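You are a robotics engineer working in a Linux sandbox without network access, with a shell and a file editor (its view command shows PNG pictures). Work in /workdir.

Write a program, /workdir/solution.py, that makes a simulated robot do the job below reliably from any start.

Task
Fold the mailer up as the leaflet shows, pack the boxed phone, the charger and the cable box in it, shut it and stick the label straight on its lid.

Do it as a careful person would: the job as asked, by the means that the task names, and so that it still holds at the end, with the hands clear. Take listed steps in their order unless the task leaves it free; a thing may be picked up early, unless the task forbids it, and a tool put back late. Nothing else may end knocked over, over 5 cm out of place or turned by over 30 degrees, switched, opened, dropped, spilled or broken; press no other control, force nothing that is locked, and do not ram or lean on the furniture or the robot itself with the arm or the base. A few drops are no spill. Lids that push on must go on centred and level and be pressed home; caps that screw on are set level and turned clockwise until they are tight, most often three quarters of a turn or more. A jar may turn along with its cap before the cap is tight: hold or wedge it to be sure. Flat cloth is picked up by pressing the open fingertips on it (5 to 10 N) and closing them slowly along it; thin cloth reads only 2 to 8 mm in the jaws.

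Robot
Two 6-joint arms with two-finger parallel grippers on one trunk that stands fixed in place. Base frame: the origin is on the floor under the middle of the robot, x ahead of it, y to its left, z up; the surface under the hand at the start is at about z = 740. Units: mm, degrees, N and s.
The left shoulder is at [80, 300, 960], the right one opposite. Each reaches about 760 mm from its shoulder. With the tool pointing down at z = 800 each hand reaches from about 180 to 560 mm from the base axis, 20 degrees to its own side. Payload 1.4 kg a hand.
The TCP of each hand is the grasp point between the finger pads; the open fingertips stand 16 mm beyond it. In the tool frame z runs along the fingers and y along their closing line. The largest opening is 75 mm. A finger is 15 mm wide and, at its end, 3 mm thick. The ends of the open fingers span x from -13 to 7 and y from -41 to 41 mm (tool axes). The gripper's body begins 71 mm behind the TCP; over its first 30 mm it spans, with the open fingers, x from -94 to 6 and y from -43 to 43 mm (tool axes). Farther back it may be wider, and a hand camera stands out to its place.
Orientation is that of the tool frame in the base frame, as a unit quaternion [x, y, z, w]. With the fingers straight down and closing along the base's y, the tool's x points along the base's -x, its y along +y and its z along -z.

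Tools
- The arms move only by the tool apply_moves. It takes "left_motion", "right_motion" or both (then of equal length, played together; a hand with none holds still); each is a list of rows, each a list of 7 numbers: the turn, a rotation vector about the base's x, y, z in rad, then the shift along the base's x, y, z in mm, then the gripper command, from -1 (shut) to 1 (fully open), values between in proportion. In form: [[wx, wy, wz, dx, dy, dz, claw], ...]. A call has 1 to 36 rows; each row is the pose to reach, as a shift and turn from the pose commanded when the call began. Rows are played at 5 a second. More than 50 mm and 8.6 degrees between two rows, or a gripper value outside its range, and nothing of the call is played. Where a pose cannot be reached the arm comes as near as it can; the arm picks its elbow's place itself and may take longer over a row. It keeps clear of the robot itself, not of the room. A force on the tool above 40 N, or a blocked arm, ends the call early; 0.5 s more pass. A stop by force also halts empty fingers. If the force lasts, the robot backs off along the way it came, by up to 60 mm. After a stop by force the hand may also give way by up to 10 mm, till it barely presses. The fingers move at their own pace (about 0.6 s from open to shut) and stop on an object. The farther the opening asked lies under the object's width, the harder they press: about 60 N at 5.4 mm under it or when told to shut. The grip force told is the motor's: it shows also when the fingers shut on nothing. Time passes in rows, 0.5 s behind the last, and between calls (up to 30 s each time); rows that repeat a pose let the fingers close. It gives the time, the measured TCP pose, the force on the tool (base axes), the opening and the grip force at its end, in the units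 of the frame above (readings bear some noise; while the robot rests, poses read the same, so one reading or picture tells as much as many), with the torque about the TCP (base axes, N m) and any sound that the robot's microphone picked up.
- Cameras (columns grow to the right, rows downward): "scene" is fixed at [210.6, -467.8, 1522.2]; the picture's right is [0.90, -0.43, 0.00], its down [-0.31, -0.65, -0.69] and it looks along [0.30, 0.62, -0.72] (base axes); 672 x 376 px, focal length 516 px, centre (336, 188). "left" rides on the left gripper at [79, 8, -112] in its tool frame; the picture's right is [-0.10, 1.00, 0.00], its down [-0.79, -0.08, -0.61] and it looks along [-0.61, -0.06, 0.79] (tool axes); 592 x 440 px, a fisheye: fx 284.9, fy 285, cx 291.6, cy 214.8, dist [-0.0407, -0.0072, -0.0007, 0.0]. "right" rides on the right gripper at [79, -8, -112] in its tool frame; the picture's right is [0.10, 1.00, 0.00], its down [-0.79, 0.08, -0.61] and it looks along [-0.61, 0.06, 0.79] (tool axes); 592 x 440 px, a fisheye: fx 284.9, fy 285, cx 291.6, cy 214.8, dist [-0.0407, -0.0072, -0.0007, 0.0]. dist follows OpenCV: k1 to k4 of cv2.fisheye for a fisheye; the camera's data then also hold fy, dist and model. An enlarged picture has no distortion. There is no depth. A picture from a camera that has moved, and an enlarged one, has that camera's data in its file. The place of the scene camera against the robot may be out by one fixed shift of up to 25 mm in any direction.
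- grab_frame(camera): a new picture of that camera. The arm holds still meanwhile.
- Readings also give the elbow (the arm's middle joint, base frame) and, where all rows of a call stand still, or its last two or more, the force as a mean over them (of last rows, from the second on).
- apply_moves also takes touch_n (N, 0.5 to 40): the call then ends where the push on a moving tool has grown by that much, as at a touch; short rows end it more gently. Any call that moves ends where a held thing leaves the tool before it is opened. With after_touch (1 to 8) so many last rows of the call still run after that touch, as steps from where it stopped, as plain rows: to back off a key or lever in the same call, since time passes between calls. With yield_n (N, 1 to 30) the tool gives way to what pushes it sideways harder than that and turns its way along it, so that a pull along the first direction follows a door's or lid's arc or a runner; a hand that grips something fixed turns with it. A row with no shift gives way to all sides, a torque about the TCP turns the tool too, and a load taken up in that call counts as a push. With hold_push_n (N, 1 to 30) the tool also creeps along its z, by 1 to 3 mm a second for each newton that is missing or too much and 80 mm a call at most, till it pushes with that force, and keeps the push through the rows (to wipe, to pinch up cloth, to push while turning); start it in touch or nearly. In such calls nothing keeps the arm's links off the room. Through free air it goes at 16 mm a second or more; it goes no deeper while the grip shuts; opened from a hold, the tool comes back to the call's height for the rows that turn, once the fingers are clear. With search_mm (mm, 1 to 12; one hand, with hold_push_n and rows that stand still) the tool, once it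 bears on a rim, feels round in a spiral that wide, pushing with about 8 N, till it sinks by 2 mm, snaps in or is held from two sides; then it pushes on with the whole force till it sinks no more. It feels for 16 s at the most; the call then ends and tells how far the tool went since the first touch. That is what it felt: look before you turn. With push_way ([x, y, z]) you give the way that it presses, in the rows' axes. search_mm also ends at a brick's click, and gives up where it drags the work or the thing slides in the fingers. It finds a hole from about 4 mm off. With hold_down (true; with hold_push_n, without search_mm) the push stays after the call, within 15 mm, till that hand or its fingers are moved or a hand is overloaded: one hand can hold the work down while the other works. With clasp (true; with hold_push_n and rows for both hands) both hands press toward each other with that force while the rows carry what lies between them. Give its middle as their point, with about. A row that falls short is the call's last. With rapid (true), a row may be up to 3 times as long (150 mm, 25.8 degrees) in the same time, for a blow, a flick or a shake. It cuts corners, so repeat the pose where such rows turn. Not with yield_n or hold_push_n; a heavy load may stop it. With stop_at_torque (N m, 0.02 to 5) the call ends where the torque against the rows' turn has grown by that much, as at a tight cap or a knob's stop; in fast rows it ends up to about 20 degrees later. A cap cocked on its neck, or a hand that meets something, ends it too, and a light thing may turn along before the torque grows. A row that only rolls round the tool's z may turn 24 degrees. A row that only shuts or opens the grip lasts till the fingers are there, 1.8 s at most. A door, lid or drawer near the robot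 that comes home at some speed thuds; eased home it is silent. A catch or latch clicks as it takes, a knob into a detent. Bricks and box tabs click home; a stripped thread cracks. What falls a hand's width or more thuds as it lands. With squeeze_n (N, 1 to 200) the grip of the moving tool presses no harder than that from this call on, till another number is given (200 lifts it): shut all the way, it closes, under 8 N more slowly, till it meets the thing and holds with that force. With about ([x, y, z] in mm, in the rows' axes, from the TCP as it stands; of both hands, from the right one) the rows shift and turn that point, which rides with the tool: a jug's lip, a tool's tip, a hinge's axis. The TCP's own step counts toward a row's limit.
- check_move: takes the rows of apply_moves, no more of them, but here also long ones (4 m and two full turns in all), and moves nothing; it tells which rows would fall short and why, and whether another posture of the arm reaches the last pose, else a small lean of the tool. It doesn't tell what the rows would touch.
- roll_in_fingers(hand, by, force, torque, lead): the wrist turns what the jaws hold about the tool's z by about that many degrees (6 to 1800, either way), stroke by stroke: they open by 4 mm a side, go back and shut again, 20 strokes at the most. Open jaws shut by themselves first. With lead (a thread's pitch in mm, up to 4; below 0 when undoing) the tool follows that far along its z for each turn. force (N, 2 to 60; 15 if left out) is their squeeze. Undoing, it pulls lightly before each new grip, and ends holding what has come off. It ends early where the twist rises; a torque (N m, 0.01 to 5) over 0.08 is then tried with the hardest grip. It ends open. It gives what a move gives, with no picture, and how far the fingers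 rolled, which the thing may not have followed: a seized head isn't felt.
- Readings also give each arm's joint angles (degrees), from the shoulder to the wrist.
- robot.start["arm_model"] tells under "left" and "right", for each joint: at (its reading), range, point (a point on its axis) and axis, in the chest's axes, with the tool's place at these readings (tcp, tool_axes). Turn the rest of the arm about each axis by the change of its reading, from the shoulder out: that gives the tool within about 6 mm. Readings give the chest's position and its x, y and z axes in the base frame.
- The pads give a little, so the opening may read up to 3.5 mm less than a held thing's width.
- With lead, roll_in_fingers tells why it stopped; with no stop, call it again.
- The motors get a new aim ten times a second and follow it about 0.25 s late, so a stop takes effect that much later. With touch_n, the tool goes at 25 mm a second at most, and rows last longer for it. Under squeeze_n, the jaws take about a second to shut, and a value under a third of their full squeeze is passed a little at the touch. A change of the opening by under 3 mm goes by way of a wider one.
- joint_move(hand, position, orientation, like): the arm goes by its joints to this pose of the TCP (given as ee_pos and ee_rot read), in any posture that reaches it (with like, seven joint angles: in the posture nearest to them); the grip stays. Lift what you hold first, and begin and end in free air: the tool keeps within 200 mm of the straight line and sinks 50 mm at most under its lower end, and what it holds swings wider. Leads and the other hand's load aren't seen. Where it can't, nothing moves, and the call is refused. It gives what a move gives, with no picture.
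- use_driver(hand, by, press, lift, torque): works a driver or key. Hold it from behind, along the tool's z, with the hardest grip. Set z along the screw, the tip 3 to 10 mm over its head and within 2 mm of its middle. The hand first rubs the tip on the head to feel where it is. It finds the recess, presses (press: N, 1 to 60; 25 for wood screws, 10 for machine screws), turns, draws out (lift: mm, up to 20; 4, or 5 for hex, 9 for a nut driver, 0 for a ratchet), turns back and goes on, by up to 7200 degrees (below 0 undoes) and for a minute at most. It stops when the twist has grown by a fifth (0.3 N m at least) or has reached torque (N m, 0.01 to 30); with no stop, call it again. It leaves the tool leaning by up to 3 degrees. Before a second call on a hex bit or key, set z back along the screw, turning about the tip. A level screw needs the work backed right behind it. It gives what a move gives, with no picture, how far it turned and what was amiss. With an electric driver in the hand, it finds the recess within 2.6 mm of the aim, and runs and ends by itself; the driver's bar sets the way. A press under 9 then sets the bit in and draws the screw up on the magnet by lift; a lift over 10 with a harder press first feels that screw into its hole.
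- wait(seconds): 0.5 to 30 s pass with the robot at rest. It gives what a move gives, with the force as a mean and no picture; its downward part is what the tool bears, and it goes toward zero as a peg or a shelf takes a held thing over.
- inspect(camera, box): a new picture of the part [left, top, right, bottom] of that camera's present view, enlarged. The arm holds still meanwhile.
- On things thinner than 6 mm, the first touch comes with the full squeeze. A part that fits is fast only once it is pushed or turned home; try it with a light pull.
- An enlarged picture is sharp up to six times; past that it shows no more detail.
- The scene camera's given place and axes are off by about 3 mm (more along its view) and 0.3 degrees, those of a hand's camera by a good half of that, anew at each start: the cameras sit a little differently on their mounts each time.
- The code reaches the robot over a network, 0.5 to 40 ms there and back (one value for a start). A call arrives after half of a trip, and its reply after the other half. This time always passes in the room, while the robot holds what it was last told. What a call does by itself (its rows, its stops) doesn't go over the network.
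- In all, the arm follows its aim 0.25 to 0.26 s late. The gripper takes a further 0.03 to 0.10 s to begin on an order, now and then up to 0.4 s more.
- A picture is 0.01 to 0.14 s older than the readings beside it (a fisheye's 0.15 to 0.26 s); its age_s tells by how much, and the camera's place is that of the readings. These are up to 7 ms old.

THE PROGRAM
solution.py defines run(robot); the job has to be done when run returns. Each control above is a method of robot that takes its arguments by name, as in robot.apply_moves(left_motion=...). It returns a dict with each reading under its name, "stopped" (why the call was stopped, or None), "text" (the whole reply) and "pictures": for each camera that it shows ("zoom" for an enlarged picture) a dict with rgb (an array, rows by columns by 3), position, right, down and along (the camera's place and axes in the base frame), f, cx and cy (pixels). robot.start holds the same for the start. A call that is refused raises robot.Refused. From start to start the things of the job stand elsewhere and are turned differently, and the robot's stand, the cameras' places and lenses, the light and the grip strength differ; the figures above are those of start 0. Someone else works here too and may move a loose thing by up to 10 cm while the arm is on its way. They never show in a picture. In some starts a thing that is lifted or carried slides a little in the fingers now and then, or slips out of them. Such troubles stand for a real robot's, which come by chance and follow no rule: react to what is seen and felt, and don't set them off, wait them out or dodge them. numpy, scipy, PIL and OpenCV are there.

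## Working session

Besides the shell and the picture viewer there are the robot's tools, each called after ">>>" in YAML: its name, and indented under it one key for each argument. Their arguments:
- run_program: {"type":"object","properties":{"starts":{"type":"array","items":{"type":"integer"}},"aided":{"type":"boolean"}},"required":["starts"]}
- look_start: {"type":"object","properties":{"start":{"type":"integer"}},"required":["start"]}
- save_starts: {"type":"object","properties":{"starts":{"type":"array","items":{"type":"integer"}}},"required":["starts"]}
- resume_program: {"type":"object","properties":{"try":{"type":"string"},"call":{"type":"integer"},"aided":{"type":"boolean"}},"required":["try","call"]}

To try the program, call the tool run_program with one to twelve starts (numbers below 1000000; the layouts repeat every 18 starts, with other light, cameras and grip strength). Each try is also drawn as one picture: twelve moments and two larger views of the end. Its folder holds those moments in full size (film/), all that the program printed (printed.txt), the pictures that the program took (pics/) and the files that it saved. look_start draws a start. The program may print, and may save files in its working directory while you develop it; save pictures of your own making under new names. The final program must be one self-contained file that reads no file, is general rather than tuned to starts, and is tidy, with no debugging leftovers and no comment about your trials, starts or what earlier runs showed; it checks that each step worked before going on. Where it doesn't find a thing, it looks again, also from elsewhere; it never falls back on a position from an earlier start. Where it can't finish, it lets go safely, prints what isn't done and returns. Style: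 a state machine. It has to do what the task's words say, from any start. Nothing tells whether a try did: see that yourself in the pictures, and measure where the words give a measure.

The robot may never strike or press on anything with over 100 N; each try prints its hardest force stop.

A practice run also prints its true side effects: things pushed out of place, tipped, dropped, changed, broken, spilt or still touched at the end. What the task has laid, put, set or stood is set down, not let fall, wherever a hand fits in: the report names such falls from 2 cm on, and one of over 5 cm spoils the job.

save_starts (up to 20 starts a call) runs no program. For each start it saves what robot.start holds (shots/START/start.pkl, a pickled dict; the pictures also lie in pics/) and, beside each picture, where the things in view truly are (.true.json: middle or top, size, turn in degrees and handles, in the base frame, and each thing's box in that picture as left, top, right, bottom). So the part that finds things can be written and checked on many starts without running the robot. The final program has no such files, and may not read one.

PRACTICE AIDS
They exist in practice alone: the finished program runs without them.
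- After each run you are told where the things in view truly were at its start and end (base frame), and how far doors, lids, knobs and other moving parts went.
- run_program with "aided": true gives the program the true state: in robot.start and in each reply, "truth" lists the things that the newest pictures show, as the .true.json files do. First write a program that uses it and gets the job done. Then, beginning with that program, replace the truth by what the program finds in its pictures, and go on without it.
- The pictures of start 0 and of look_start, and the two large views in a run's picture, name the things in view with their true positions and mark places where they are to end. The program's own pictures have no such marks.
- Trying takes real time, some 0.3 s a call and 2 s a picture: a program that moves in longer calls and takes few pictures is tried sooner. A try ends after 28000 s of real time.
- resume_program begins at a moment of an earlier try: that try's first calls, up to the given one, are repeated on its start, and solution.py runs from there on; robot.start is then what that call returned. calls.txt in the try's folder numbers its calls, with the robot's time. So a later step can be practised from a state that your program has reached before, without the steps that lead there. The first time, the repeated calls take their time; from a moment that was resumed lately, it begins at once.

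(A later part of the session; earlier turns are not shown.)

```bash
cd /workdir; cat src/a_geom.py; cat src/c_room.py
```

```text
import itertools

import cv2
import numpy as np
from scipy.optimize import nnls
from scipy.spatial.transform import Rotation

HANDS = ("left", "right")
OTHER = {"left": "right", "right": "left"}
SIDE = {"left": 1, "right": -1}
UP = np.array([0.0, 0.0, 1.0])
DOWN = np.diag([-1.0, 1.0, -1.0])


# ---------------------------------------------------------------- geometry

def vec(*values):
    return np.array(values, float)


def unit(v):
    v = np.asarray(v, float)
    return v / (np.linalg.norm(v) + 1e-12)


def units(V):
    return V / (np.linalg.norm(V, axis=-1, keepdims=True) + 1e-12)


def cross(a, b):
    return np.stack([a[..., 1] * b[..., 2] - a[..., 2] * b[..., 1],
                     a[..., 2] * b[..., 0] - a[..., 0] * b[..., 2],
                     a[..., 0] * b[..., 1] - a[..., 1] * b[..., 0]], -1)


def turn(v):
    """Rotation matrix of a rotation vector in degrees."""
    return cv2.Rodrigues(np.radians(np.asarray(v, float)))[0]


def turn_of(R):
    """Rotation vector, in degrees, of a rotation matrix."""
    return np.degrees(Rotation.from_matrix(R).as_rotvec())


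def yaw_turn(angle):
    return turn([0, 0, angle])


def wrap(angle, period=360.0):
    return (angle + period / 2) % period - period / 2


def polar(angle):
    return vec(np.cos(np.radians(angle)), np.sin(np.radians(angle)), 0)


def heading(v):
    return np.degrees(np.arctan2(v[1], v[0]))


def pose(p, R=None):
    T = np.eye(4)
    T[:3, 3] = p
    if R is not None:
        T[:3, :3] = R
    return T


def inverse(T):
    return pose(-T[:3, :3].T @ T[:3, 3], T[:3, :3].T)


def apply(T, P):
    return np.asarray(P, float) @ T[:3, :3].T + T[:3, 3]


def twist(x, centre):
    """Turn x[:3] (degrees) about centre, then shift x[3:]."""
    R = turn(x[:3])
    return pose(centre - R @ centre + x[3:6], R)


def blend(A, B, f):
    return pose(A[:3, 3] + (B[:3, 3] - A[:3, 3]) * f, turn(turn_of(B[:3, :3] @ A[:3, :3].T) * f) @ A[:3, :3])


def gap(A, B):
    """Distance and angle between two poses."""
    cosine = (np.sum(A[:3, :3] * B[:3, :3]) - 1) / 2
    return np.linalg.norm(A[:3, 3] - B[:3, 3]), np.degrees(np.arccos(np.clip(cosine, -1, 1)))


def axes(z, y):
    """Tool orientation with the fingers along z, closing as nearly along y as can be."""
    z = unit(z)
    y = unit(np.asarray(y, float) - z * (z @ y))
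    return np.column_stack([cross(y, z), y, z])


def inside(poly, Q):
    a, b = poly[None], np.roll(poly, -1, 0)[None]
    x, y = Q[:, None, 0], Q[:, None, 1]
    straddles = (a[..., 1] > y) != (b[..., 1] > y)
    left_of = x < (b[..., 0] - a[..., 0]) * (y - a[..., 1]) / (b[..., 1] - a[..., 1] + 1e-12) + a[..., 0]
    return (straddles & left_of).sum(1) % 2 == 1


def project(P, pic):
    d = np.atleast_2d(P) - pic["position"]
    x, y, z = d @ pic["right"], d @ pic["down"], d @ pic["along"]
    if "dist" in pic:
        r = np.hypot(x, y) + 1e-9
        t = np.minimum(np.arctan2(r, z), 1.7)
        scale = t * np.polyval([*pic["dist"][::-1], 1], t * t) / r
    else:
        scale = 1 / np.maximum(z, 1.0)
    return np.column_stack([pic["f"] * scale * x + pic["cx"], pic.get("fy", pic["f"]) * scale * y + pic["cy"]])


def rays(px, pic):
    px = np.atleast_2d(px).astype(float)
    x, y = (px[:, 0] - pic["cx"]) / pic["f"], (px[:, 1] - pic["cy"]) / pic.get("fy", pic["f"])
    z = np.ones_like(x)
    if "dist" in pic:
        r = t = np.hypot(x, y) + 1e-9
        for _ in range(8):
            t = np.minimum(r / np.polyval([*pic["dist"][::-1], 1], t * t), 1.7)
        x, y, z = x / r * np.sin(t), y / r * np.sin(t), np.cos(t)
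    d = np.outer(x, pic["right"]) + np.outer(y, pic["down"]) + np.outer(z, pic["along"])
    return d / np.linalg.norm(d, axis=1)[:, None]


def on_plane(px, pic, z):
    d = rays(px, pic)
    return pic["position"] + d * ((z - pic["position"][2]) / np.minimum(d[:, 2], -1e-3))[:, None]


def moved(pic, D):
    out = dict(pic, position=apply(D, pic["position"]))
    for key in ("right", "down", "along"):
        out[key] = D[:3, :3] @ pic[key]
    return out


# ---------------------------------------------------------------- the mailer's panels
# Mailer frame: u along the long side, v from the front wall toward the lid, w up; the origin is in the
# middle of the card's thickness. Hinge angles are 0 when flat and grow as a panel folds inward.

HALF_CARD = 1.5


def make_panels():
    def mirrored(half):
        return half + [(-u, v) for u, v in half[::-1]]

    def arc(centre, radius, first, last, count):
        return [tuple(centre + radius * polar(a)[:2]) for a in np.linspace(first, last, count)]

    table = {
        "base": (None, None, None, mirrored([(96.2, -57.5), (96.2, 57.5)])),
        "front": ("base", (0, -57.5), (0, -1), mirrored(arc((0, -116.3), 10.7, 90, 0, 4) + [(93, -116.3), (93, -57.5)])),
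        "back": ("base", (0, 57.5), (0, 1), mirrored([(93, 57.5), (93, 116.6)])),
        "lid": ("back", (0, 116.6), (0, 1), mirrored([(85.2, 116.6), (85.2, 228.3)])),
        "flap": ("lid", (0, 228.3), (0, 1), mirrored([(80.4, 228.3)] + arc((58.4, 258.2), 22, 0, 90, 5)))}
    ear = vec((93, 60.4), (142, 60.4), (146.3, 64.5), (146.3, 98.4), (121, 112), (93, 114))
    wing = vec((85.2, 119), (95.3, 120.6), (107.2, 127.8), (117.8, 138.4), (134.8, 165.2), (134.8, 203.7), (85.2, 220.8))
    inner = vec((162.1, 54.7), (218.8, 52), (218.8, 41), (220.9, 38.5), (220.9, 21.5), (218.8, 19))
    for end, s in (("R", 1), ("L", -1)):
        def strip(u0, v0, u1, v1):
            return [(s * u0, -v0), (s * u1, -v1), (s * u1, v1), (s * u0, v0)]
        table["front ear" + end] = ("front", (93 * s, 0), (s, 0), ear * (s, -1))
        table["back ear" + end] = ("back", (93 * s, 0), (s, 0), ear * (s, 1))
        table["wing" + end] = ("lid", (84.9 * s, 0), (s, 0), wing * (s, 1))
        table["outer" + end] = ("base", (96.2 * s, 0), (s, 0), strip(96.2, 58.5, 155.4, 58.5))
        table["top" + end] = ("outer" + end, (155.4 * s, 0), (s, 0), strip(155.4, 54.7, 162.1, 54.7))
        table["inner" + end] = ("top" + end, (162.1 * s, 0), (s, 0), np.concatenate([inner * (s, -1), inner[::-1] * (s, 1)]))
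    panels = {}
    for name, (parent, hinge, out, poly) in table.items():
        poly = np.array(poly, float)
        u, v = poly.T
        anticlockwise = (u * np.roll(v, -1) - v * np.roll(u, -1)).sum() > 0
        panels[name] = {"parent": parent, "poly": poly if anticlockwise else poly[::-1], "carries": []}
        if parent:
            panels[name].update(hinge=vec(*hinge, 0), out=vec(*out, 0), axis=cross(vec(*out, 0), UP))
    for k, name in enumerate(panels):
        while name:
            panels[name]["carries"].append(k)
            name = panels[name]["parent"]
    return panels


PANELS = make_panels()
NAMES = list(PANELS)
HINGES = NAMES[1:]
CUT, SLOT = -1, -2


def edge_samples(step=5.0):
    """Points along all cuts and creases: their panel, what lies across (a panel, CUT or SLOT), place, way out."""
    rows = []
    for k, name in enumerate(NAMES):
        poly = PANELS[name]["poly"]
        for a, b in zip(poly, np.roll(poly, -1, 0)):
            length = np.linalg.norm(b - a)
            out = vec(b[1] - a[1], a[0] - b[0]) / max(length, 1e-9)
            count = int(length / step + 0.25)
            for f in (np.arange(count) + 0.5) / max(count, 1):
                p = a + (b - a) * f
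                across = [j for j, n in enumerate(NAMES) if j != k and inside(PANELS[n]["poly"], p[None] + 0.7 * out)[0]]
                if not across or NAMES[across[0]] == PANELS[name]["parent"]:
                    rows.append((k, across[0] if across else CUT, *p, 0, *out, 0))
    for s in (1, -1):
        for v in (-39, -33, -27, -21, 21, 27, 33, 39):
            rows += [(0, SLOT, 87.3 * s, v, 0, s, 0, 0), (0, SLOT, 92 * s, v, 0, -s, 0, 0)]
    rows = np.array(rows)
    return rows[:, 0].astype(int), rows[:, 1].astype(int), rows[:, 2:5], rows[:, 5:8]


EDGE_PANEL, EDGE_ACROSS, EDGE_AT, EDGE_OUT = edge_samples()
AGAINST_ROOM, AGAINST_CARD, CREASE = 0, 1, 2


def panel_frames(T, angles):
    frames = {"base": T}
    for name in HINGES:
        panel = PANELS[name]
        R = turn(panel["axis"] * angles.get(name, 0.0))
        frames[name] = frames[panel["parent"]] @ pose(panel["hinge"] - R @ panel["hinge"], R)
    return frames


def cast(frames, eye, P):
    """For each panel, the fraction of the way from eye to P at which the ray meets it (inf: it misses)."""
    out = np.full((len(NAMES), len(P)), np.inf)
    for k, name in enumerate(NAMES):
        R, poly = frames[name][:3, :3], PANELS[name]["poly"]
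        e, d = (eye - frames[name][:3, 3]) @ R, (P - eye) @ R
        s = -e[2] / np.where(np.abs(d[:, 2]) < 1e-9, 1e-9, d[:, 2])
        Q = e[:2] + s[:, None] * d[:, :2]
        hit = (s > 0) & (Q >= poly.min(0)).all(1) & (Q <= poly.max(0)).all(1)
        if hit.any():
            hit[hit] = inside(poly, Q[hit])
        out[k, hit] = s[hit]
    return out


def visible_edges(frames, eye, panels=None):
    """Edge points seen from eye: their panel, place, way out across the line of sight, and kind."""
    pick = np.ones(len(EDGE_AT), bool) if panels is None else np.isin(EDGE_PANEL, panels)
    panel, across = EDGE_PANEL[pick], EDGE_ACROSS[pick]
    M = np.array([frames[name] for name in NAMES])
    R = M[panel, :3, :3]
    P = np.einsum("nij,nj->ni", R, EDGE_AT[pick]) + M[panel, :3, 3]
    out, normal = np.einsum("nij,nj->ni", R, EDGE_OUT[pick]), R[:, :, 2]
    distance = np.linalg.norm(eye - P, axis=1)
    sight = (eye - P) / distance[:, None]
    X = cross(cross(normal, out), sight)
    X *= (np.sign((X * out).sum(1)) / (np.linalg.norm(X, axis=1) + 1e-9))[:, None]
    normal2 = M[np.maximum(across, 0), :3, 2]
    facing, facing2, bend = (normal * sight).sum(1), (normal2 * sight).sum(1), (normal * normal2).sum(1)
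    rim = (across >= 0) & (facing * facing2 < 0)
    fold = (across >= 0) & ~rim
    mitre = np.where(facing > 0, np.maximum(1 + bend, 0.5), np.sqrt(2 + 2 * bend + 1e-6))
    lift = np.where(fold[:, None], (normal + normal2) / mitre[:, None], normal) * np.sign(facing)[:, None]
    Q = P + HALF_CARD * np.where(rim[:, None], X, lift)
    Q += X * (0.23 * (across < 0) * np.maximum((out * sight).sum(1), 0))[:, None]
    both = np.abs([facing, facing2])
    keep = (np.where(rim, both.max(0), np.where(fold, both.min(0), both[0])) > 0.12) & ~(fold & (bend > 0.8))
    panel, across, Q, X, fold, distance = (a[keep] for a in (panel, across, Q, X, fold, distance))
    count = len(Q)
    meets = cast(frames, eye, np.concatenate([Q + 2 * X, Q - X])).reshape(len(NAMES), 2, count)
    meets[panel, :, np.arange(count)] = np.inf
    meets[np.where(across >= 0, across, panel), :, np.arange(count)] = np.inf
    seen = ~((meets - 1) * distance < -4).any((0, 1))
    kind = np.where(fold, CREASE, np.where(np.isfinite(meets[:, 0]).any(0) & (across != SLOT), AGAINST_CARD, AGAINST_ROOM))
    return panel[seen], Q[seen], X[seen], kind[seen]


def gripper_hulls(opening):
    """Convex pieces of a gripper, in its tool frame."""
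    hulls = []
    for s in (1, -1):
        def section(z, x0, thick):
            return [(x, s * (opening / 2 + y), z) for x in (x0, 7) for y in (0, thick)]
        hulls += [section(16, -5, 2) + section(-9, -28, 5.5), section(-9, -28, 5.5) + section(-40, -57, 18),
                  section(-40, -57, 18) + section(-57, -94, 26) + section(-71, -94, 26)]
    hulls.append([(x, y, z) for x in (-94, 7) for y in (-46, 46) for z in (-66, -101)])
    hulls.append([(x, y, z) for x in (-75, -13) for y in (-31, 31) for z in (-101, -200)])
    return [np.array(h, float) for h in hulls]


# ---------------------------------------------------------------- keeping clear

DEPTHS = vec(0, 25, 56, 73, 87)                     # along a finger, from its end
HEELS = vec(-5, -28, -57, -94, -94)                 # tool x of its sloping edge there
THICKNESS = vec(1.8, 5.5, 18, 26, 26)
CROSSBAR = pose((0, 0, 861)), vec(156, 460, 35)


def box_distance(P, centre, half):
    d = np.abs(P - centre) - half
    return np.sqrt((np.maximum(d, 0) ** 2).sum(-1)) + np.minimum(d.max(-1), 0)


def gripper_distance(P, opening):
    """Distance of points, given in the tool frame, from the gripper; below 0 within it."""
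    x, y, z = P[..., 0], np.abs(P[..., 1]), P[..., 2]
    depth, across = 16 - z, y - opening / 2
    sideways = np.maximum(x - 7, 0.72 * (np.interp(depth, DEPTHS, HEELS) - x))
    outward = np.maximum(-across, 0.95 * (across - np.interp(depth, DEPTHS, THICKNESS)))
    lengthwise = np.maximum(-depth, depth - 87)
    parts = [(sideways, outward, lengthwise), (np.abs(x + 43.5) - 50.5, y - 46, np.abs(z + 84) - 18),
             (np.hypot(x + 44, y) - 31, np.abs(z + 150) - 50, -99), (np.abs(x - 45) - 50, y - 20, np.abs(z + 112) - 16)]
    best = np.inf
    for a, b, c in parts:
        outside = np.sqrt(np.maximum(a, 0) ** 2 + np.maximum(b, 0) ** 2 + np.maximum(c, 0) ** 2)
        best = np.minimum(best, outside + np.minimum(np.maximum(np.maximum(a, b), c), 0))
    return best


def gripper_points():
    """Points on the gripper, fingertips first, and how far each moves along y for a millimetre of opening."""
    rows = []
    for depth in (0, 20, 38, 56, 73, 87):
        heel, thick = np.interp(depth, DEPTHS, HEELS), np.interp(depth, DEPTHS, THICKNESS)
        rows += [(x, s * thick, 16 - depth, s / 2) for s in (1, -1) for x in np.linspace(heel, 7, 2 + depth // 30)]
    rows += [(x, y, z, 0) for x in (-94, -44, 7) for y in (-46, 0, 46) for z in (-66, -101)]
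    rows += [(x, y, z, 0) for x in (35, 65, 95) for y in (-20, 20) for z in (-96, -128)]
    rows = np.array(rows, float)
    return rows[:, :3], np.outer(rows[:, 3], (0, 1, 0))


GRIPPER_AT, GRIPPER_OPENS = gripper_points()
TIPS = 4
# Balls round the arm: the joint that each rides behind, its place from that joint with the arm upright, its radius.
BALLS = [(1, 0, 0, 90, 45), (1, 0, 0, 180, 42), (2, 0, 0, 0, 52), (2, -60, 0, 55, 50), (2, -60, 0, 120, 36),
         (2, -60, 0, 180, 36), (3, 0, 0, 0, 44), (3, -35, 0, 35, 38), (3, 0, 0, 74, 42), (3, -45, 0, 74, 36),
         (3, -75, 0, 74, 36)]
BALL_JOINT, BALL_AT, BALL_SIZE = np.array(BALLS)[:, 0], np.array(BALLS, float)[:, 1:4], vec(*np.array(BALLS)[:, 4], 36)


def card_points(step=8.0):
    """Points all over each panel, in the middle of the card."""
    points = {}
    for name, panel in PANELS.items():
        poly = panel["poly"]
        grid = np.mgrid[poly[:, 0].min():poly[:, 0].max():step, poly[:, 1].min():poly[:, 1].max():step].reshape(2, -1).T
        rim = [np.linspace(a, b, int(np.linalg.norm(b - a) / 6) + 1, endpoint=False) for a, b in zip(poly, np.roll(poly, -1, 0))]
        P = np.concatenate([grid[inside(poly, grid)], *rim])
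        points[name] = np.column_stack([P, np.zeros(len(P))])
    return points


CARD_POINTS = card_points()


def card_cloud(frames, skip=()):
    return np.concatenate([apply(frames[name], CARD_POINTS[name]) for name in NAMES if name not in skip] or [np.zeros((1, 3))])


class Posture:
    """An arm and its gripper at a series of true joint angles."""

    def __init__(self, arm, q, opening):
        self.q = np.atleast_2d(q)
        self.opening = np.broadcast_to(np.asarray(opening, float), len(self.q))[:, None]
        self.T, joints, turns = arm.chain(self.q)
        self.points = self.outward(GRIPPER_AT + GRIPPER_OPENS * self.opening[..., None])
        balls = joints[:, BALL_JOINT] + np.einsum("nkij,kj->nki", turns[:, BALL_JOINT], BALL_AT)
        self.balls = np.concatenate([balls, self.outward(vec(-44, 0, -130)[None, None])], 1)

    def outward(self, P):
        return P @ self.T[:, :3, :3].transpose(0, 2, 1) + self.T[:, None, :3, 3]

    def distance(self, P, pick=slice(None)):
        """From the gripper, at each pose, to each of the points."""
        return gripper_distance((P - self.T[pick, None, :3, 3]) @ self.T[pick, :3, :3], self.opening[pick])

    def from_box(self, T, half):
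        def distance(P):
            return box_distance((P - T[:3, 3]) @ T[:3, :3], 0, half)
        return np.minimum(distance(self.points).min(1), (distance(self.balls) - BALL_SIZE).min(1))

    def from_table(self, z, tips=False):
        return np.minimum(self.points[:, 0 if tips else TIPS:, 2].min(1), (self.balls[..., 2] - BALL_SIZE).min(1)) - z

    def from_cloud(self, P, pick=slice(None)):
        balls = np.linalg.norm(self.balls[pick, 6:, None] - P[::7], axis=-1).min(2) - BALL_SIZE[6:]
        return np.minimum(self.distance(P, pick).min(1), balls.min(1)) - HALF_CARD

    def from_arm(self, other):
        gaps = (np.linalg.norm(self.balls[:, :, None] - other.balls[:, None], axis=-1) - BALL_SIZE - BALL_SIZE[:, None]).min((1, 2))
        for a, b in ((self, other), (other, self)):
            gaps = np.minimum(gaps, np.minimum(a.distance(b.points).min(1), (a.distance(b.balls) - BALL_SIZE).min(1)))
        return gaps


def shortfall(value, least, good):
    """Cost of a margin: nothing from good on, growing below that, prohibitive under least."""
    value = np.min(value)
    return 4 * (max(good - value, 0) / (good - least)) ** 2 + (PROHIBITIVE + least - value if value < least else 0)


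PROHIBITIVE = 100.0


def search(cost, bounds, rng, count, rival=np.inf):
    """Random search within bounds, narrowed round the best finds unless these are far worse than a rival's cost.
    cost(x) gives a cost and a result; the best such pair is returned."""
    low, high = np.array(bounds, float).T
    found = []
    for spread, keep in ((None, 0), (0.18, 6), (0.09, 4), (0.04, 2)):
        if spread is None:
            tried = rng.uniform(low, high, (count, len(low)))
        elif found[0][0] > rival + 2 * PROHIBITIVE:
            break
        else:
            seeds = np.array([x for _, _, x in found[:keep]])
            tried = seeds[rng.integers(keep, size=count // 2)] + rng.normal(size=(count // 2, len(low))) * spread * (high - low)
        found += [(*cost(x), x) for x in np.clip(tried, low, high)]
        found.sort(key=lambda item: item[0])
    return found[0][:2]


def find_path(start, goal, free, low, high, rng):
    """Joint angles to pass through from start to goal, by two growing trees. free(a, b) tests a straight piece."""
    if free(start, goal):
        return [goal]
    trees = [[(start, None)], [(goal, None)]]
    for attempt in range(600):
        grown, other = trees[attempt % 2], trees[1 - attempt % 2]
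        aim = np.clip(start + (goal - start) * rng.uniform() + rng.normal(size=6) * vec(20, 20, 20, 25, 25, 35), low, high)
        near = min(grown, key=lambda node: np.linalg.norm(node[0] - aim))
        aim = near[0] + (aim - near[0]) * min(1, rng.uniform(10, 40) / np.linalg.norm(aim - near[0]))
        if not free(near[0], aim):
            continue
        grown.append((aim, near))
        link = min(other, key=lambda node: np.linalg.norm(node[0] - aim))
        if free(aim, link[0]):
            halves = []
            for node in (grown[-1], link):
                halves.append([])
                while node:
                    halves[-1].append(node[0])
                    node = node[1]
            first, second = halves[::-1] if attempt % 2 else halves
            path, k = first[::-1] + second, 0
            while k < len(path) - 2:
                if free(path[k], path[k + 2]):
                    del path[k + 1]
                else:
                    k += 1
            return path[1:]
    return None
```

```bash
cd /workdir; cat src/d_world.py; cat src/b_arm.py; cat dry.py; cat fake.py; cat t9.py
```

```text
# ---------------------------------------------------------------- what the pictures tell

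class View:
    """A picture with the maps that edges are looked for in."""

    def __init__(self, camera, pic, hands, balls, q=None, way=None):
        self.camera, self.raw, self.q, self.way = camera, pic, q, way
        self.hands, self.balls = hands, balls
        self.rest = np.zeros(6)
        self.colour = cv2.GaussianBlur(pic["rgb"].astype(np.float32), (0, 0), 0.7)
        r, g, b = self.colour.transpose(2, 0, 1)
        total = r + g + b + 25
        hue = (g - b) / np.maximum(r - b, 4)
        card = (np.clip(((r - b) / total - 0.03) / 0.05, 0, 1) * np.clip((hue - 0.4) / 0.08, 0, 1)
                * np.clip((0.95 - hue) / 0.1, 0, 1) * np.clip((total - 110) / 40, 0, 1))
        warmth = (r - b) / 110 / np.sqrt(np.maximum(cv2.blur(total, (9, 9)), 100) / 400)
        self.maps = np.dstack([np.sqrt(total / 400), warmth, card, self.unmasked()]).astype(np.float32)

    def unmasked(self):
        pic = self.raw
        mask = np.zeros(pic["rgb"].shape[:2], np.uint8)
        for T, opening in self.hands:
            for hull in gripper_hulls(opening):
                P = apply(T, hull)
                P = np.concatenate([p + (P - p) * f for p in P for f in (0.25, 0.5, 1)])
                P = P[(P - pic["position"]) @ pic["along"] > 5]
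                if len(P) > 3:
                    cv2.fillConvexPoly(mask, cv2.convexHull(np.clip(project(P, pic), -3000, 3000).astype(np.int32)), 1)
        for centre, radius in self.balls:
            sight = unit(centre - pic["position"])
            across = unit(cross(sight, pic["down"]))
            P = centre + radius * np.array([across * c + cross(sight, across) * s for c, s, _ in map(polar, range(0, 360, 30))])
            if sight @ pic["along"] > 0.3:
                cv2.fillConvexPoly(mask, cv2.convexHull(np.clip(project(P, pic), -3000, 3000).astype(np.int32)), 1)
        free = 1 - cv2.dilate(mask, np.ones((7, 7), np.uint8))
        free[:2] = free[-2:] = free[:, :2] = free[:, -2:] = 0
        if "dist" in pic:
            y, x = np.mgrid[:free.shape[0], :free.shape[1]]
            free[np.hypot(x - pic["cx"], y - pic["cy"]) > 0.98 * pic["f"]] = 0
        return free

    def sample(self, px):
        grid = px.astype(np.float32).reshape(-1, px.shape[-2], 2)
        return cv2.remap(self.maps, grid[..., 0], grid[..., 1], cv2.INTER_LINEAR).reshape(*px.shape[:-1], 4)

    def tip_mark(self, T):
        """How far, in the frame T of its shut gripper, the camera sits from its given place, by the fingertip's outline."""
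        depth = np.arange(2, 22, 1.5)
        sides = [np.column_stack([np.full(len(depth), 6.5), s * (1.7 + 0.155 * depth), 16 - depth]) for s in (1, -1)]
        end = np.array([(6.5, y, 14.4) for y in (-0.6, -0.3, 0, 0.3, 0.6)])
        outward = np.concatenate([np.tile((0, s, 0), (len(depth), 1)) for s in (1, -1)] + [np.tile((0.5, 0, 0.9), (5, 1))])
        camera = apply(inverse(T), self.raw["position"])
        up = unit(cross(vec(0, 1, 0), TIP - camera))
        shifts = np.array([(0, y, 0) + up * h for y in np.arange(-4, 4.1, 0.2) for h in np.arange(-4, 4.1, 0.25)])
        colours = []
        for s in (1, -1):
            P = np.concatenate([*sides, end]) + 0.8 * s * outward - shifts[:, None]
            px = project(apply(T, P.reshape(-1, 3)), self.raw).astype(np.float32).reshape(len(shifts), -1, 2)
            colours.append(cv2.remap(self.colour, px[..., 0], px[..., 1], cv2.INTER_LINEAR))
        body = project(apply(T, [(6.5, y, -14) for y in (-3, 3)]), self.raw).astype(int)
        grey = self.colour[body[:, 1], body[:, 0]].mean(0)
        contrast = np.linalg.norm(colours[0] - grey, axis=-1) - np.linalg.norm(colours[1] - grey, axis=-1)
        score = contrast[:, :-5].mean(1) + 0.5 * contrast[:, -5:].mean(1)
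        return shifts[np.argmax(score)] if contrast[np.argmax(score), -5:].mean() > 30 else None

    def edge_strength(self, pic, Q, X, kind, reach):
        """Across each edge point: offsets in pixels, the strength of an edge there, usable or not, pixels per mm."""
        p = project(Q, pic)
        n = 2 * (project(Q + 0.5 * X, pic) - p)
        scale = np.linalg.norm(n, axis=1) + 1e-9
        t = np.arange(-reach - 4, reach + 4.01, 0.5)
        m = self.sample(p[:, None] + (n / scale[:, None])[:, None] * t[None, :, None])
        count = len(t) - 16

        def at(d, channel):
            return m[:, 8 + d:8 + d + count, channel]
        light, warm, beyond = at(-2, 0) - at(2, 0), at(-2, 1) - at(2, 1), at(8, 2)
        free = np.minimum(np.minimum(at(-6, 3), at(6, 3)), at(0, 3)) > 0.99
        outline = (np.maximum(warm, 0) + 0.5 * np.maximum(light, 0) + 0.3 * np.maximum(-light, 0) * (1 - beyond)) * (1 - 0.6 * beyond)
        strength = np.where(kind[:, None] == AGAINST_ROOM, outline, 1.5 * np.hypot(light, 0.5 * warm))
        return t[8:8 + count], strength * (0.1 + 0.9 * at(-6, 2)) * free, free[:, count // 2], scale


class World:
    """Kalman filter over the arms' joint offsets (a lasting part and one that changes with the posture),
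    the scene camera's mount, the mailer's place and its hinge angles."""

    OFFSET = {"left": slice(0, 6), "right": slice(12, 18)}
    LOCAL = {"left": slice(6, 12), "right": slice(18, 24)}
    SCENE = slice(24, 30)
    MAILER = slice(30, 34)                                  # yaw, x, y, height of the table
    HINGE = {name: 34 + k for k, name in enumerate(HINGES)}
    SIZE = 34 + len(HINGES)
    LOCAL_SIGMA = vec(0.15, 0.17, 0.22, 0.4, 0.4, 0.4)
    HAND_SCATTER = vec(0.1, 0.1, 0.1, 0.3, 0.3, 0.3)        # of a hand's camera about its calibrated pose

    def __init__(self, arms):
        self.arms, self.shapes = arms, {}
        self.x = np.zeros(self.SIZE)
        self.x[33] = 740.0
        self.tip_marks = {hand: [] for hand in HANDS}       # shifts of a hand's camera on its mount, one a picture
        arm = [0.8, 0.8, 1.2, 2.5, 2.5, 2.5, *self.LOCAL_SIGMA]
        self.P = np.diag(vec(*arm, *arm, 0.3, 0.3, 0.3, 14, 14, 14, 5, 20, 20, 1, *[0.05] * len(HINGES)) ** 2)

    @property
    def table(self):
        return self.x[33]

    @property
    def mailer(self):
        return pose(self.x[31:34] + HALF_CARD * UP, yaw_turn(self.x[30]))

    @property
    def angles(self):
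        return {name: self.x[k] for name, k in self.HINGE.items()}

    def frames(self, **changed):
        key = self.x.tobytes(), tuple(sorted(changed.items()))
        if key not in self.shapes:
            if len(self.shapes) > 300:
                self.shapes.clear()
            self.shapes[key] = panel_frames(self.mailer, {**self.angles, **changed})
        return self.shapes[key]

    def doubt(self, name):
        return np.sqrt(self.P[self.HINGE[name], self.HINGE[name]])

    def reset(self, k, value, sigma):
        self.x[k] = value
        self.P[k, :] = self.P[:, k] = 0
        self.P[k, k] = sigma ** 2

    def expect(self, name, angle, sigma):
        self.reset(self.HINGE[name], angle, sigma)

    def loosen(self, turn_sigma, shift_sigma):
        """The mailer may have moved by about this much."""
        self.P[[30, 31, 32], [30, 31, 32]] += vec(turn_sigma, shift_sigma, shift_sigma) ** 2

    def offset(self, hand):
        return self.x[self.OFFSET[hand]] + self.x[self.LOCAL[hand]]

    def drift(self, hand, degrees):
        """An arm's joints have moved so far: what was known of its local offsets fades."""
        local, kept = self.LOCAL[hand], np.exp(-degrees / 70 - 0.03)
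        self.x[local] *= kept
        self.P[local, :] *= kept
        self.P[:, local] *= kept
        self.P[local, local] += np.diag((1 - kept ** 2) * self.LOCAL_SIGMA ** 2)

    def true_joints(self, hand, q, way):
        return q + self.offset(hand) - LASH * way

    def tool(self, hand):
        arm = self.arms[hand]
        return self.correction(hand, arm.q, arm.way) @ arm.reading

    def correction(self, hand, q, way):
        arm = self.arms[hand]
        return arm.forward(self.true_joints(hand, q, way)) @ inverse(arm.forward(q))

    def placed(self, view):
        """The picture with its camera's best known place, the point it turns about, and how the state moves it."""
        J = np.zeros((6, self.SIZE))
        if view.camera == "scene":
            J[:, self.SCENE] = np.eye(6)
            return moved(view.raw, twist(self.x[self.SCENE], view.raw["position"])), view.raw["position"], J
        arm, q = self.arms[view.camera], self.true_joints(view.camera, view.q, view.way)
        T = arm.forward(q)
        mount = np.median(self.tip_marks[view.camera] or [np.zeros(3)], 0)
        J[:, self.OFFSET[view.camera]] = J[:, self.LOCAL[view.camera]] = arm.jacobian(q, T[:3, 3])
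        return moved(view.raw, twist(view.rest, T[:3, 3]) @ T @ pose(mount) @ inverse(arm.forward(view.q))), T[:3, 3], J

    def pic(self, view):
        return self.placed(view)[0]

    def support(self, views, frames, panels=None, reach=1.5):
        """How well the pictures show the edges of these panels: above 0 for each point with an edge, below without."""
        total = 0.0
        for view in views:
            pic = self.pic(view)
            _, Q, X, kind = visible_edges(frames, pic["position"], panels)
            if len(Q):
                _, strength, free, _ = view.edge_strength(pic, Q, X, kind, reach)
                full = np.where(kind == AGAINST_ROOM, 0.3, 0.15)
                total += ((np.minimum(strength.max(1) / full, 1) - 0.35) * np.where(kind == AGAINST_ROOM, 1, 0.6) * free).sum()
        return total

    def scan(self, views, name, low, high, step=3.0, panels=None):
        """Set a hinge to the angle within low..high that the pictures support best."""
        tried = np.arange(low, high + 0.1, step)
        panels = PANELS[name]["carries"] if panels is None else panels
        scores = [self.support(views, self.frames(**{name: a}), panels, 2.0) for a in tried]
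        best = int(np.argmax(scores))
        if scores[best] > 1.5:
            self.expect(name, tried[best], 2 * step)
        return scores[best]

    def aim(self, view, span):
        """Turn a picture's camera by up to span degrees so that the mailer's outline comes to lie on the card's."""
        pic, centre, _ = self.placed(view)
        _, Q, X, kind = visible_edges(self.frames(), pic["position"])
        Q, X = Q[kind == AGAINST_ROOM][::2], X[kind == AGAINST_ROOM][::2]
        if len(Q) < 10:
            return
        for step, extent in ((1.0, span), (0.4, 1.0)):
            pic = self.pic(view)
            grid = np.arange(-extent, extent + 0.01, step)
            tried = np.array([pic["right"] * a + pic["down"] * b + pic["along"] * c
                              for a in grid for b in grid for c in (-extent / 2, 0, extent / 2)])
            width = np.linalg.norm(Q - pic["position"], axis=1)[:, None] * np.radians(step) * 1.2
            turns = Rotation.from_rotvec(-np.radians(tried)).as_matrix()
            P = np.einsum("kij,nj->kni", turns, np.concatenate([Q - X * width, Q + X * width]) - centre) + centre
            m = view.sample(project(P.reshape(-1, 3), pic).reshape(len(tried), -1, 2))
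            within, beyond = m[:, :len(Q)], m[:, len(Q):]
            score = ((within[..., 2] - beyond[..., 2]) * within[..., 3] * beyond[..., 3]).sum(1)
            view.rest[:3] += tried[np.argmax(score - 0.02 * len(Q) * (np.linalg.norm(tried, axis=1) / span) ** 2)]

    def edge_equations(self, views, reach):
        """For each usable edge point: how the unknowns move it, its offset from the edge found, its weight, its panel."""
        frames, parts = self.frames(), []
        for i, view in enumerate(views):
            pic, centre, by_state = self.placed(view)
            panel, Q, X, kind = visible_edges(frames, pic["position"])
            if not len(Q):
                continue
            t, strength, free, scale = view.edge_strength(pic, Q, X, kind, reach)
            peak = np.zeros(strength.shape, bool)
            peak[:, 1:-1] = (strength[:, 1:-1] >= strength[:, :-2]) & (strength[:, 1:-1] > strength[:, 2:])
            score = np.minimum(strength, 0.5) * peak * np.exp(-0.72 * (t / reach) ** 2)
            rows, j = np.arange(len(Q)), np.clip(score.argmax(1), 1, len(t) - 2)
            before, at, after = strength[rows, j - 1], strength[rows, j], strength[rows, j + 1]
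            offset = t[j] + 0.25 * np.clip((before - after) / np.minimum(before - 2 * at + after, -1e-6), -1, 1)
            weight = np.clip((score[rows, j] > 0) * (at - 0.03) / 0.15, 0, 1) * np.where(kind == AGAINST_ROOM, 1, 0.35)
            G = X * scale[:, None]
            by_camera = -np.hstack([np.radians(cross(Q - centre, G)), G])
            J = np.zeros((len(Q), self.SIZE + 6 * len(views)))
            J[:, :self.SIZE] = by_camera @ by_state
            J[:, self.SIZE + 6 * i:self.SIZE + 6 * i + 6] = by_camera
            J[:, self.MAILER] = np.column_stack([np.radians(cross(Q - frames["base"][:3, 3], G)[:, 2]), G])
            for name, k in self.HINGE.items():
                carried, F = np.isin(panel, PANELS[name]["carries"]), frames[name]
                swing = cross(F[:3, :3] @ PANELS[name]["axis"], Q[carried] - apply(F, PANELS[name]["hinge"]))
                J[carried, k] = np.radians((swing * G[carried]).sum(1))
            parts.append((J[free], offset[free], weight[free], panel[free]))
        return [np.concatenate(part) for part in zip(*parts)]

    def fit(self, views, reaches=(8, 5, 3, 2, 2), scatter=1.0):
        """Update the state from the mailer's edges in the views. Returns the edge points found and looked for, by panel."""
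        sigma = np.concatenate([self.HAND_SCATTER * (scatter if v.camera != "scene" else 1e-3) for v in views])
        size = self.SIZE + len(sigma)
        prior = np.zeros((size, size))
        prior[:self.SIZE, :self.SIZE] = np.linalg.inv(self.P)
        prior[self.SIZE:, self.SIZE:] = np.diag(sigma ** -2.0)
        mean = np.concatenate([self.x, np.zeros(len(sigma))])
        found = sought = np.zeros(len(NAMES), int)
        A = prior
        for reach in reaches:
            equations = self.edge_equations(views, reach)
            if not equations:
                break
            J, offset, weight, panel = equations
            x = np.concatenate([self.x] + [v.rest for v in views])
            step = np.zeros(size)
            for width in (0.7 * reach, 0.4 * reach, 0.3 * reach, max(0.6, 0.2 * reach)):
                W = weight / (1 + ((offset - J @ step) / width) ** 2) / (1.2 + 0.3 * width) ** 2
                A = J.T @ (J * W[:, None]) + prior
                step = np.linalg.solve(A, J.T @ (W * offset) - prior @ (x - mean))
            x += step
            self.x = x[:self.SIZE]
            for view, rest in zip(views, x[self.SIZE:].reshape(-1, 6)):
                view.rest = rest
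            good = (weight > 0.05) & (np.abs(offset - J @ step) < 1.3)
            found, sought = np.bincount(panel[good], minlength=len(NAMES)), np.bincount(panel, minlength=len(NAMES))
        self.P = np.linalg.inv(A)[:self.SIZE, :self.SIZE]
        self.P = (self.P + self.P.T) / 2
        return found, sought


# ---------------------------------------------------------------- the arms

JOINTS = [0, 1, 3, 4, 5, 6]
FRICTION = vec(0.38, 1.1, 0.97, 0.86, 0.72, 0.72)   # degrees by which a joint trails its command
SAG = vec(0, -0.11, -0.12, -0.07, 0, 0)             # degrees of command that the arm's weight takes
LASH = vec(0.15, 0.07, 0.06, 0.27, 0.25, 0.33)      # degrees by which a link trails its motor
STIFFNESS = vec(80, 80, 80, 10, 10, 10)             # N m per radian
TIP = vec(1, 0, 16)                                 # middle of the shut fingers' end, tool frame


def about(axis, degrees):
    """Rotation matrices about one of the three axes."""
    angle = np.radians(degrees)
    i, j = (axis + 1) % 3, (axis + 2) % 3
    R = np.zeros(np.shape(angle) + (3, 3))
    R[..., axis, axis] = 1
    R[..., i, i] = R[..., j, j] = np.cos(angle)
    R[..., j, i] = np.sin(angle)
    R[..., i, j] = -R[..., j, i]
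    return R


class Arm:
    """Kinematics of one arm, for one pose or arrays of them, with its readings and its commanded joint angles."""

    def __init__(self, start, hand):
        model = start["arm_model"][hand]
        self.hand = hand
        self.low, self.high = np.array(model["range"], float)[JOINTS].T
        D, points, directions = pose(start["chest position"]), [], []
        for j in JOINTS:
            points.append(apply(D, model["point"][j]))
            directions.append(D[:3, :3] @ unit(model["axis"][j]))
            D = twist(np.concatenate([-directions[-1] * model["at"][j], np.zeros(3)]), points[-1]) @ D
        tool = D @ pose(model["tcp"], Rotation.from_matrix(np.array(model["tool_axes"]).T).as_matrix())
        wrist = vec(points[5][0], points[0][1], points[5][2])
        self.foot, self.signs, self.upright = points[0], (np.sign(directions[0][2]), np.sign(directions[4][0])), tool[:3, :3].round()
        self.links = np.diff(points[:4] + [wrist], axis=0) * (1, 0, 1)
        self.wrist = (wrist - tool[:3, 3]) @ self.upright
        self.read(start)
        self.command = self.q.copy()
        self.way = np.zeros(6)
        self.grip = self.opening
        self.checks = 4                             # free moves that have confirmed the command since it was last in doubt

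    def read(self, reply):
        self.reading = pose(reply[self.hand + "_ee_pos"], Rotation.from_quat(reply[self.hand + "_ee_rot"]).as_matrix())
        self.q = np.array(reply[self.hand + "_joint angles"], float)[JOINTS]
        self.opening = reply[self.hand + "_opening"]
        self.force = vec(*reply.get(self.hand + "_mean force", reply[self.hand + "_ft_force"]))

    def chain(self, q):
        """The tool's pose, a point on each joint's axis, and the turn of the link behind each joint."""
        turns = [about(2, self.signs[0] * q[..., 0])]
        for j, (axis, sign) in enumerate(((1, 1), (1, 1), (1, 1), (0, self.signs[1]), (1, 1))):
            turns.append(turns[-1] @ about(axis, sign * q[..., j + 1]))
        points = [np.broadcast_to(self.foot, q.shape[:-1] + (3,))]
        for R, link in zip(turns, self.links):
            points.append(points[-1] + R @ link)
        T = np.zeros(q.shape[:-1] + (4, 4))
        T[..., :3, :3] = turns[-1] @ self.upright
        T[..., :3, 3] = points[-1] - T[..., :3, :3] @ self.wrist
        T[..., 3, 3] = 1
        return T, np.stack(points + points[-1:], -2), np.stack(turns, -3)

    def forward(self, q):
        return self.chain(q)[0]

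    def jacobian(self, q, at):
        """Turn (degrees) and shift of the point at (mm) for a degree of each joint."""
        _, points, turns = self.chain(q)
        directions = turns[np.arange(6), :, [2, 1, 1, 1, 0, 1]] * vec(self.signs[0], 1, 1, 1, self.signs[1], 1)[:, None]
        return np.vstack([directions.T, np.radians(cross(directions, at - points)).T])

    def solve(self, T):
        """Joint angles, elbow up, for the poses T. Beyond its reach the arm is stretched."""
        w = T[..., :3, 3] + T[..., :3, :3] @ self.wrist - self.foot
        swing = np.degrees(np.arctan2(w[..., 1], w[..., 0]))
        N = about(2, -swing) @ T[..., :3, :3] @ self.upright.T
        s = self.signs[1]
        pitch = np.arctan2(s * N[..., 0, 1], s * N[..., 2, 1])
        roll = np.degrees(np.arctan2(s * N[..., 1, 0], -s * N[..., 1, 2]))
        bend = np.degrees(np.arccos(np.clip(N[..., 1, 1], -1, 1)))
        (ahead, _, above), upper, fore, hand = self.links[0], *np.linalg.norm(self.links[1:], axis=1)
        r, h = np.hypot(w[..., 0], w[..., 1]) - ahead - hand * np.sin(pitch), w[..., 2] - above - hand * np.cos(pitch)
        elbow = np.arccos(np.clip((r * r + h * h - upper ** 2 - fore ** 2) / (2 * upper * fore), -1, 1))
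        shoulder = np.degrees(np.arctan2(r, h) - np.arctan2(fore * np.sin(elbow), upper + fore * np.cos(elbow)))
        elbow = np.degrees(elbow - np.arctan2(self.links[2, 0], self.links[2, 2]))
        return np.stack([self.signs[0] * swing, shoulder, elbow, wrap(np.degrees(pitch) - shoulder - elbow), bend, roll], -1)

    def margin(self, q):
        """Degrees left to the nearest joint limit; a stretched elbow and a locked wrist count as limits."""
        low, high = np.maximum(self.low, (-180, -180, 24, -180, 15, -180)), np.minimum(self.high, (180, 180, 180, 180, 165, 180))
        return np.minimum(q - low, high - q).min(-1)
"""dry run of solution.py from a checkpoint, kinematics only:  python dry.py RUN CALL"""
import sys,re,collections
from fake import *
import dbg
run,call=sys.argv[1],int(sys.argv[2])
t=float([l for l in open(f'runs/{run}/calls.txt') if l.split()[0]==str(call)][0].split()[1])
mt=1e12
fs=[f for f in glob.glob('ck/*.pkl') if abs(float(os.path.basename(f).split('_')[0])-t)<0.06 and os.path.getmtime(f)<mt+5]
path=max(fs,key=os.path.getmtime)
class R:
    Refused=Exception; start={'clock':1}
    def __getattr__(s,k): return lambda **kw: {'text':'','stopped':None}
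real=dbg.restore
def restore(robot):
    job,_=real(R(),path); rig=job.rig
    def send(rows,options):
        for h,(c,g,way) in rows[-1].items():
            a=rig.arms[h]; a.command,a.grip,a.way,a.opening=c,g,way,g
            a.q=(a.solve(rig.goal[h].T)-rig.world.offset(h)+LASH*way) if rig.goal[h] else c-SAG-FRICTION*way; a.reading=a.forward(a.q)
        P=[Posture(a,np.array([r[h][0] if h in r else a.command for r in rows]),0) for h,a in rig.arms.items()]; g=P[0].from_arm(P[1]).min()
        if g<15: print('   dry: arms',g)
    rig.send=send; rig.take=lambda r:None; rig.view=lambda *a,**k:None; rig.close_up=rig.view; rig.settle=lambda *a,**k:0
    rig.world.fit=lambda *a,**k:(np.ones(len(NAMES))*20,np.ones(len(NAMES))*20)
    rig.robot.fresh=collections.defaultdict(lambda:{'now':0},rig.robot.truth); rig.robot.note=lambda r:None
    return job,True
dbg.restore=restore; dbg.checkpoint=lambda *a:None; dbg.report=lambda job,tag,*a,**k:(print(tag),collections.defaultdict(lambda:20))[1]
import runpy; runpy.run_path('solution.py')['run'](None); print('dry ok',time.process_time())
from dbg import *
import tl
class Fake:
    class Refused(Exception): pass
    def __init__(s,n): s.start=tl.start(n)
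def fake_job(n,M=None):
    job=Job(Spy(Fake(n))); rig=job.rig; T=tl.truth(n); m=T['mailer']; rig.world.x[30:33]=[m['yaw'],*m['centre'][:2]]
    truth_boxes(rig,T)
    if M is not None: rig.world.x[30:33]=M
    def send(rows,options):
        rig.rows=getattr(rig,'rows',0)+len(rows)+2.5
        for h,(c,g,way) in rows[-1].items():
            a=rig.arms[h]; a.command,a.grip,a.way,a.opening=c,g,way,g; a.q=c-SAG-FRICTION*way; a.reading=a.forward(a.q)
    rig.send=send
    return job
def desc(w,way):
    M=inverse(w.mailer); out=[]
    for T in way.posture.T[[1,-1]]:
        L=M@T; b=-L[:3,2]; out.append(f'tip{apply(L,TIP)} az{heading(b):.0f} tilt{np.degrees(np.arccos(b[2])):.0f} x{L[:3,0]}')
    return f'{way.hand} {way.cost:.1f} '+' -> '.join(out)
from fake import *
job=fake_job(10); rig=job.rig; w=rig.world; f=job.folder
def T(tag,fn):
    t=time.process_time(); r=fn(); t=time.process_time()-t
    if isinstance(r,Way): print(tag,f'{t:.1f}s',desc(w,r))
    elif r[1] is None: print(tag,f'{t:.1f}s none')
    else: print(tag,f'{t:.1f}s {r[0]:.1f}',desc(w,r[1]),'\n      hold',desc(w,r[2]).split('->')[1],r[2].cost)
    return r
for tilt in (15,40): T('front',lambda:f.prise_way('front',[(-80,-22),(22,80)],58.8,5,tilt))
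for tilt in (15,45,55): T('back',lambda:f.prise_way('back',[(-104,-102),(102,104)],55.8,3,tilt))
w.expect('front',18,1); w.expect('back',25,1)
T('fpush',lambda:f.two_handed(*f.push_plan('front','front',((-80,-116.3),(-20,-116.3)),141,14)))
for last in (105,120,135):
  for s,e in ((1,'R'),(-1,'L')): T(f'bpush{last}',lambda:f.two_handed(*f.push_plan('back','wing'+e,((134.8*s,175),(134.8*s,195)),last,22,{'lid':11,'wing'+e:11})))
```

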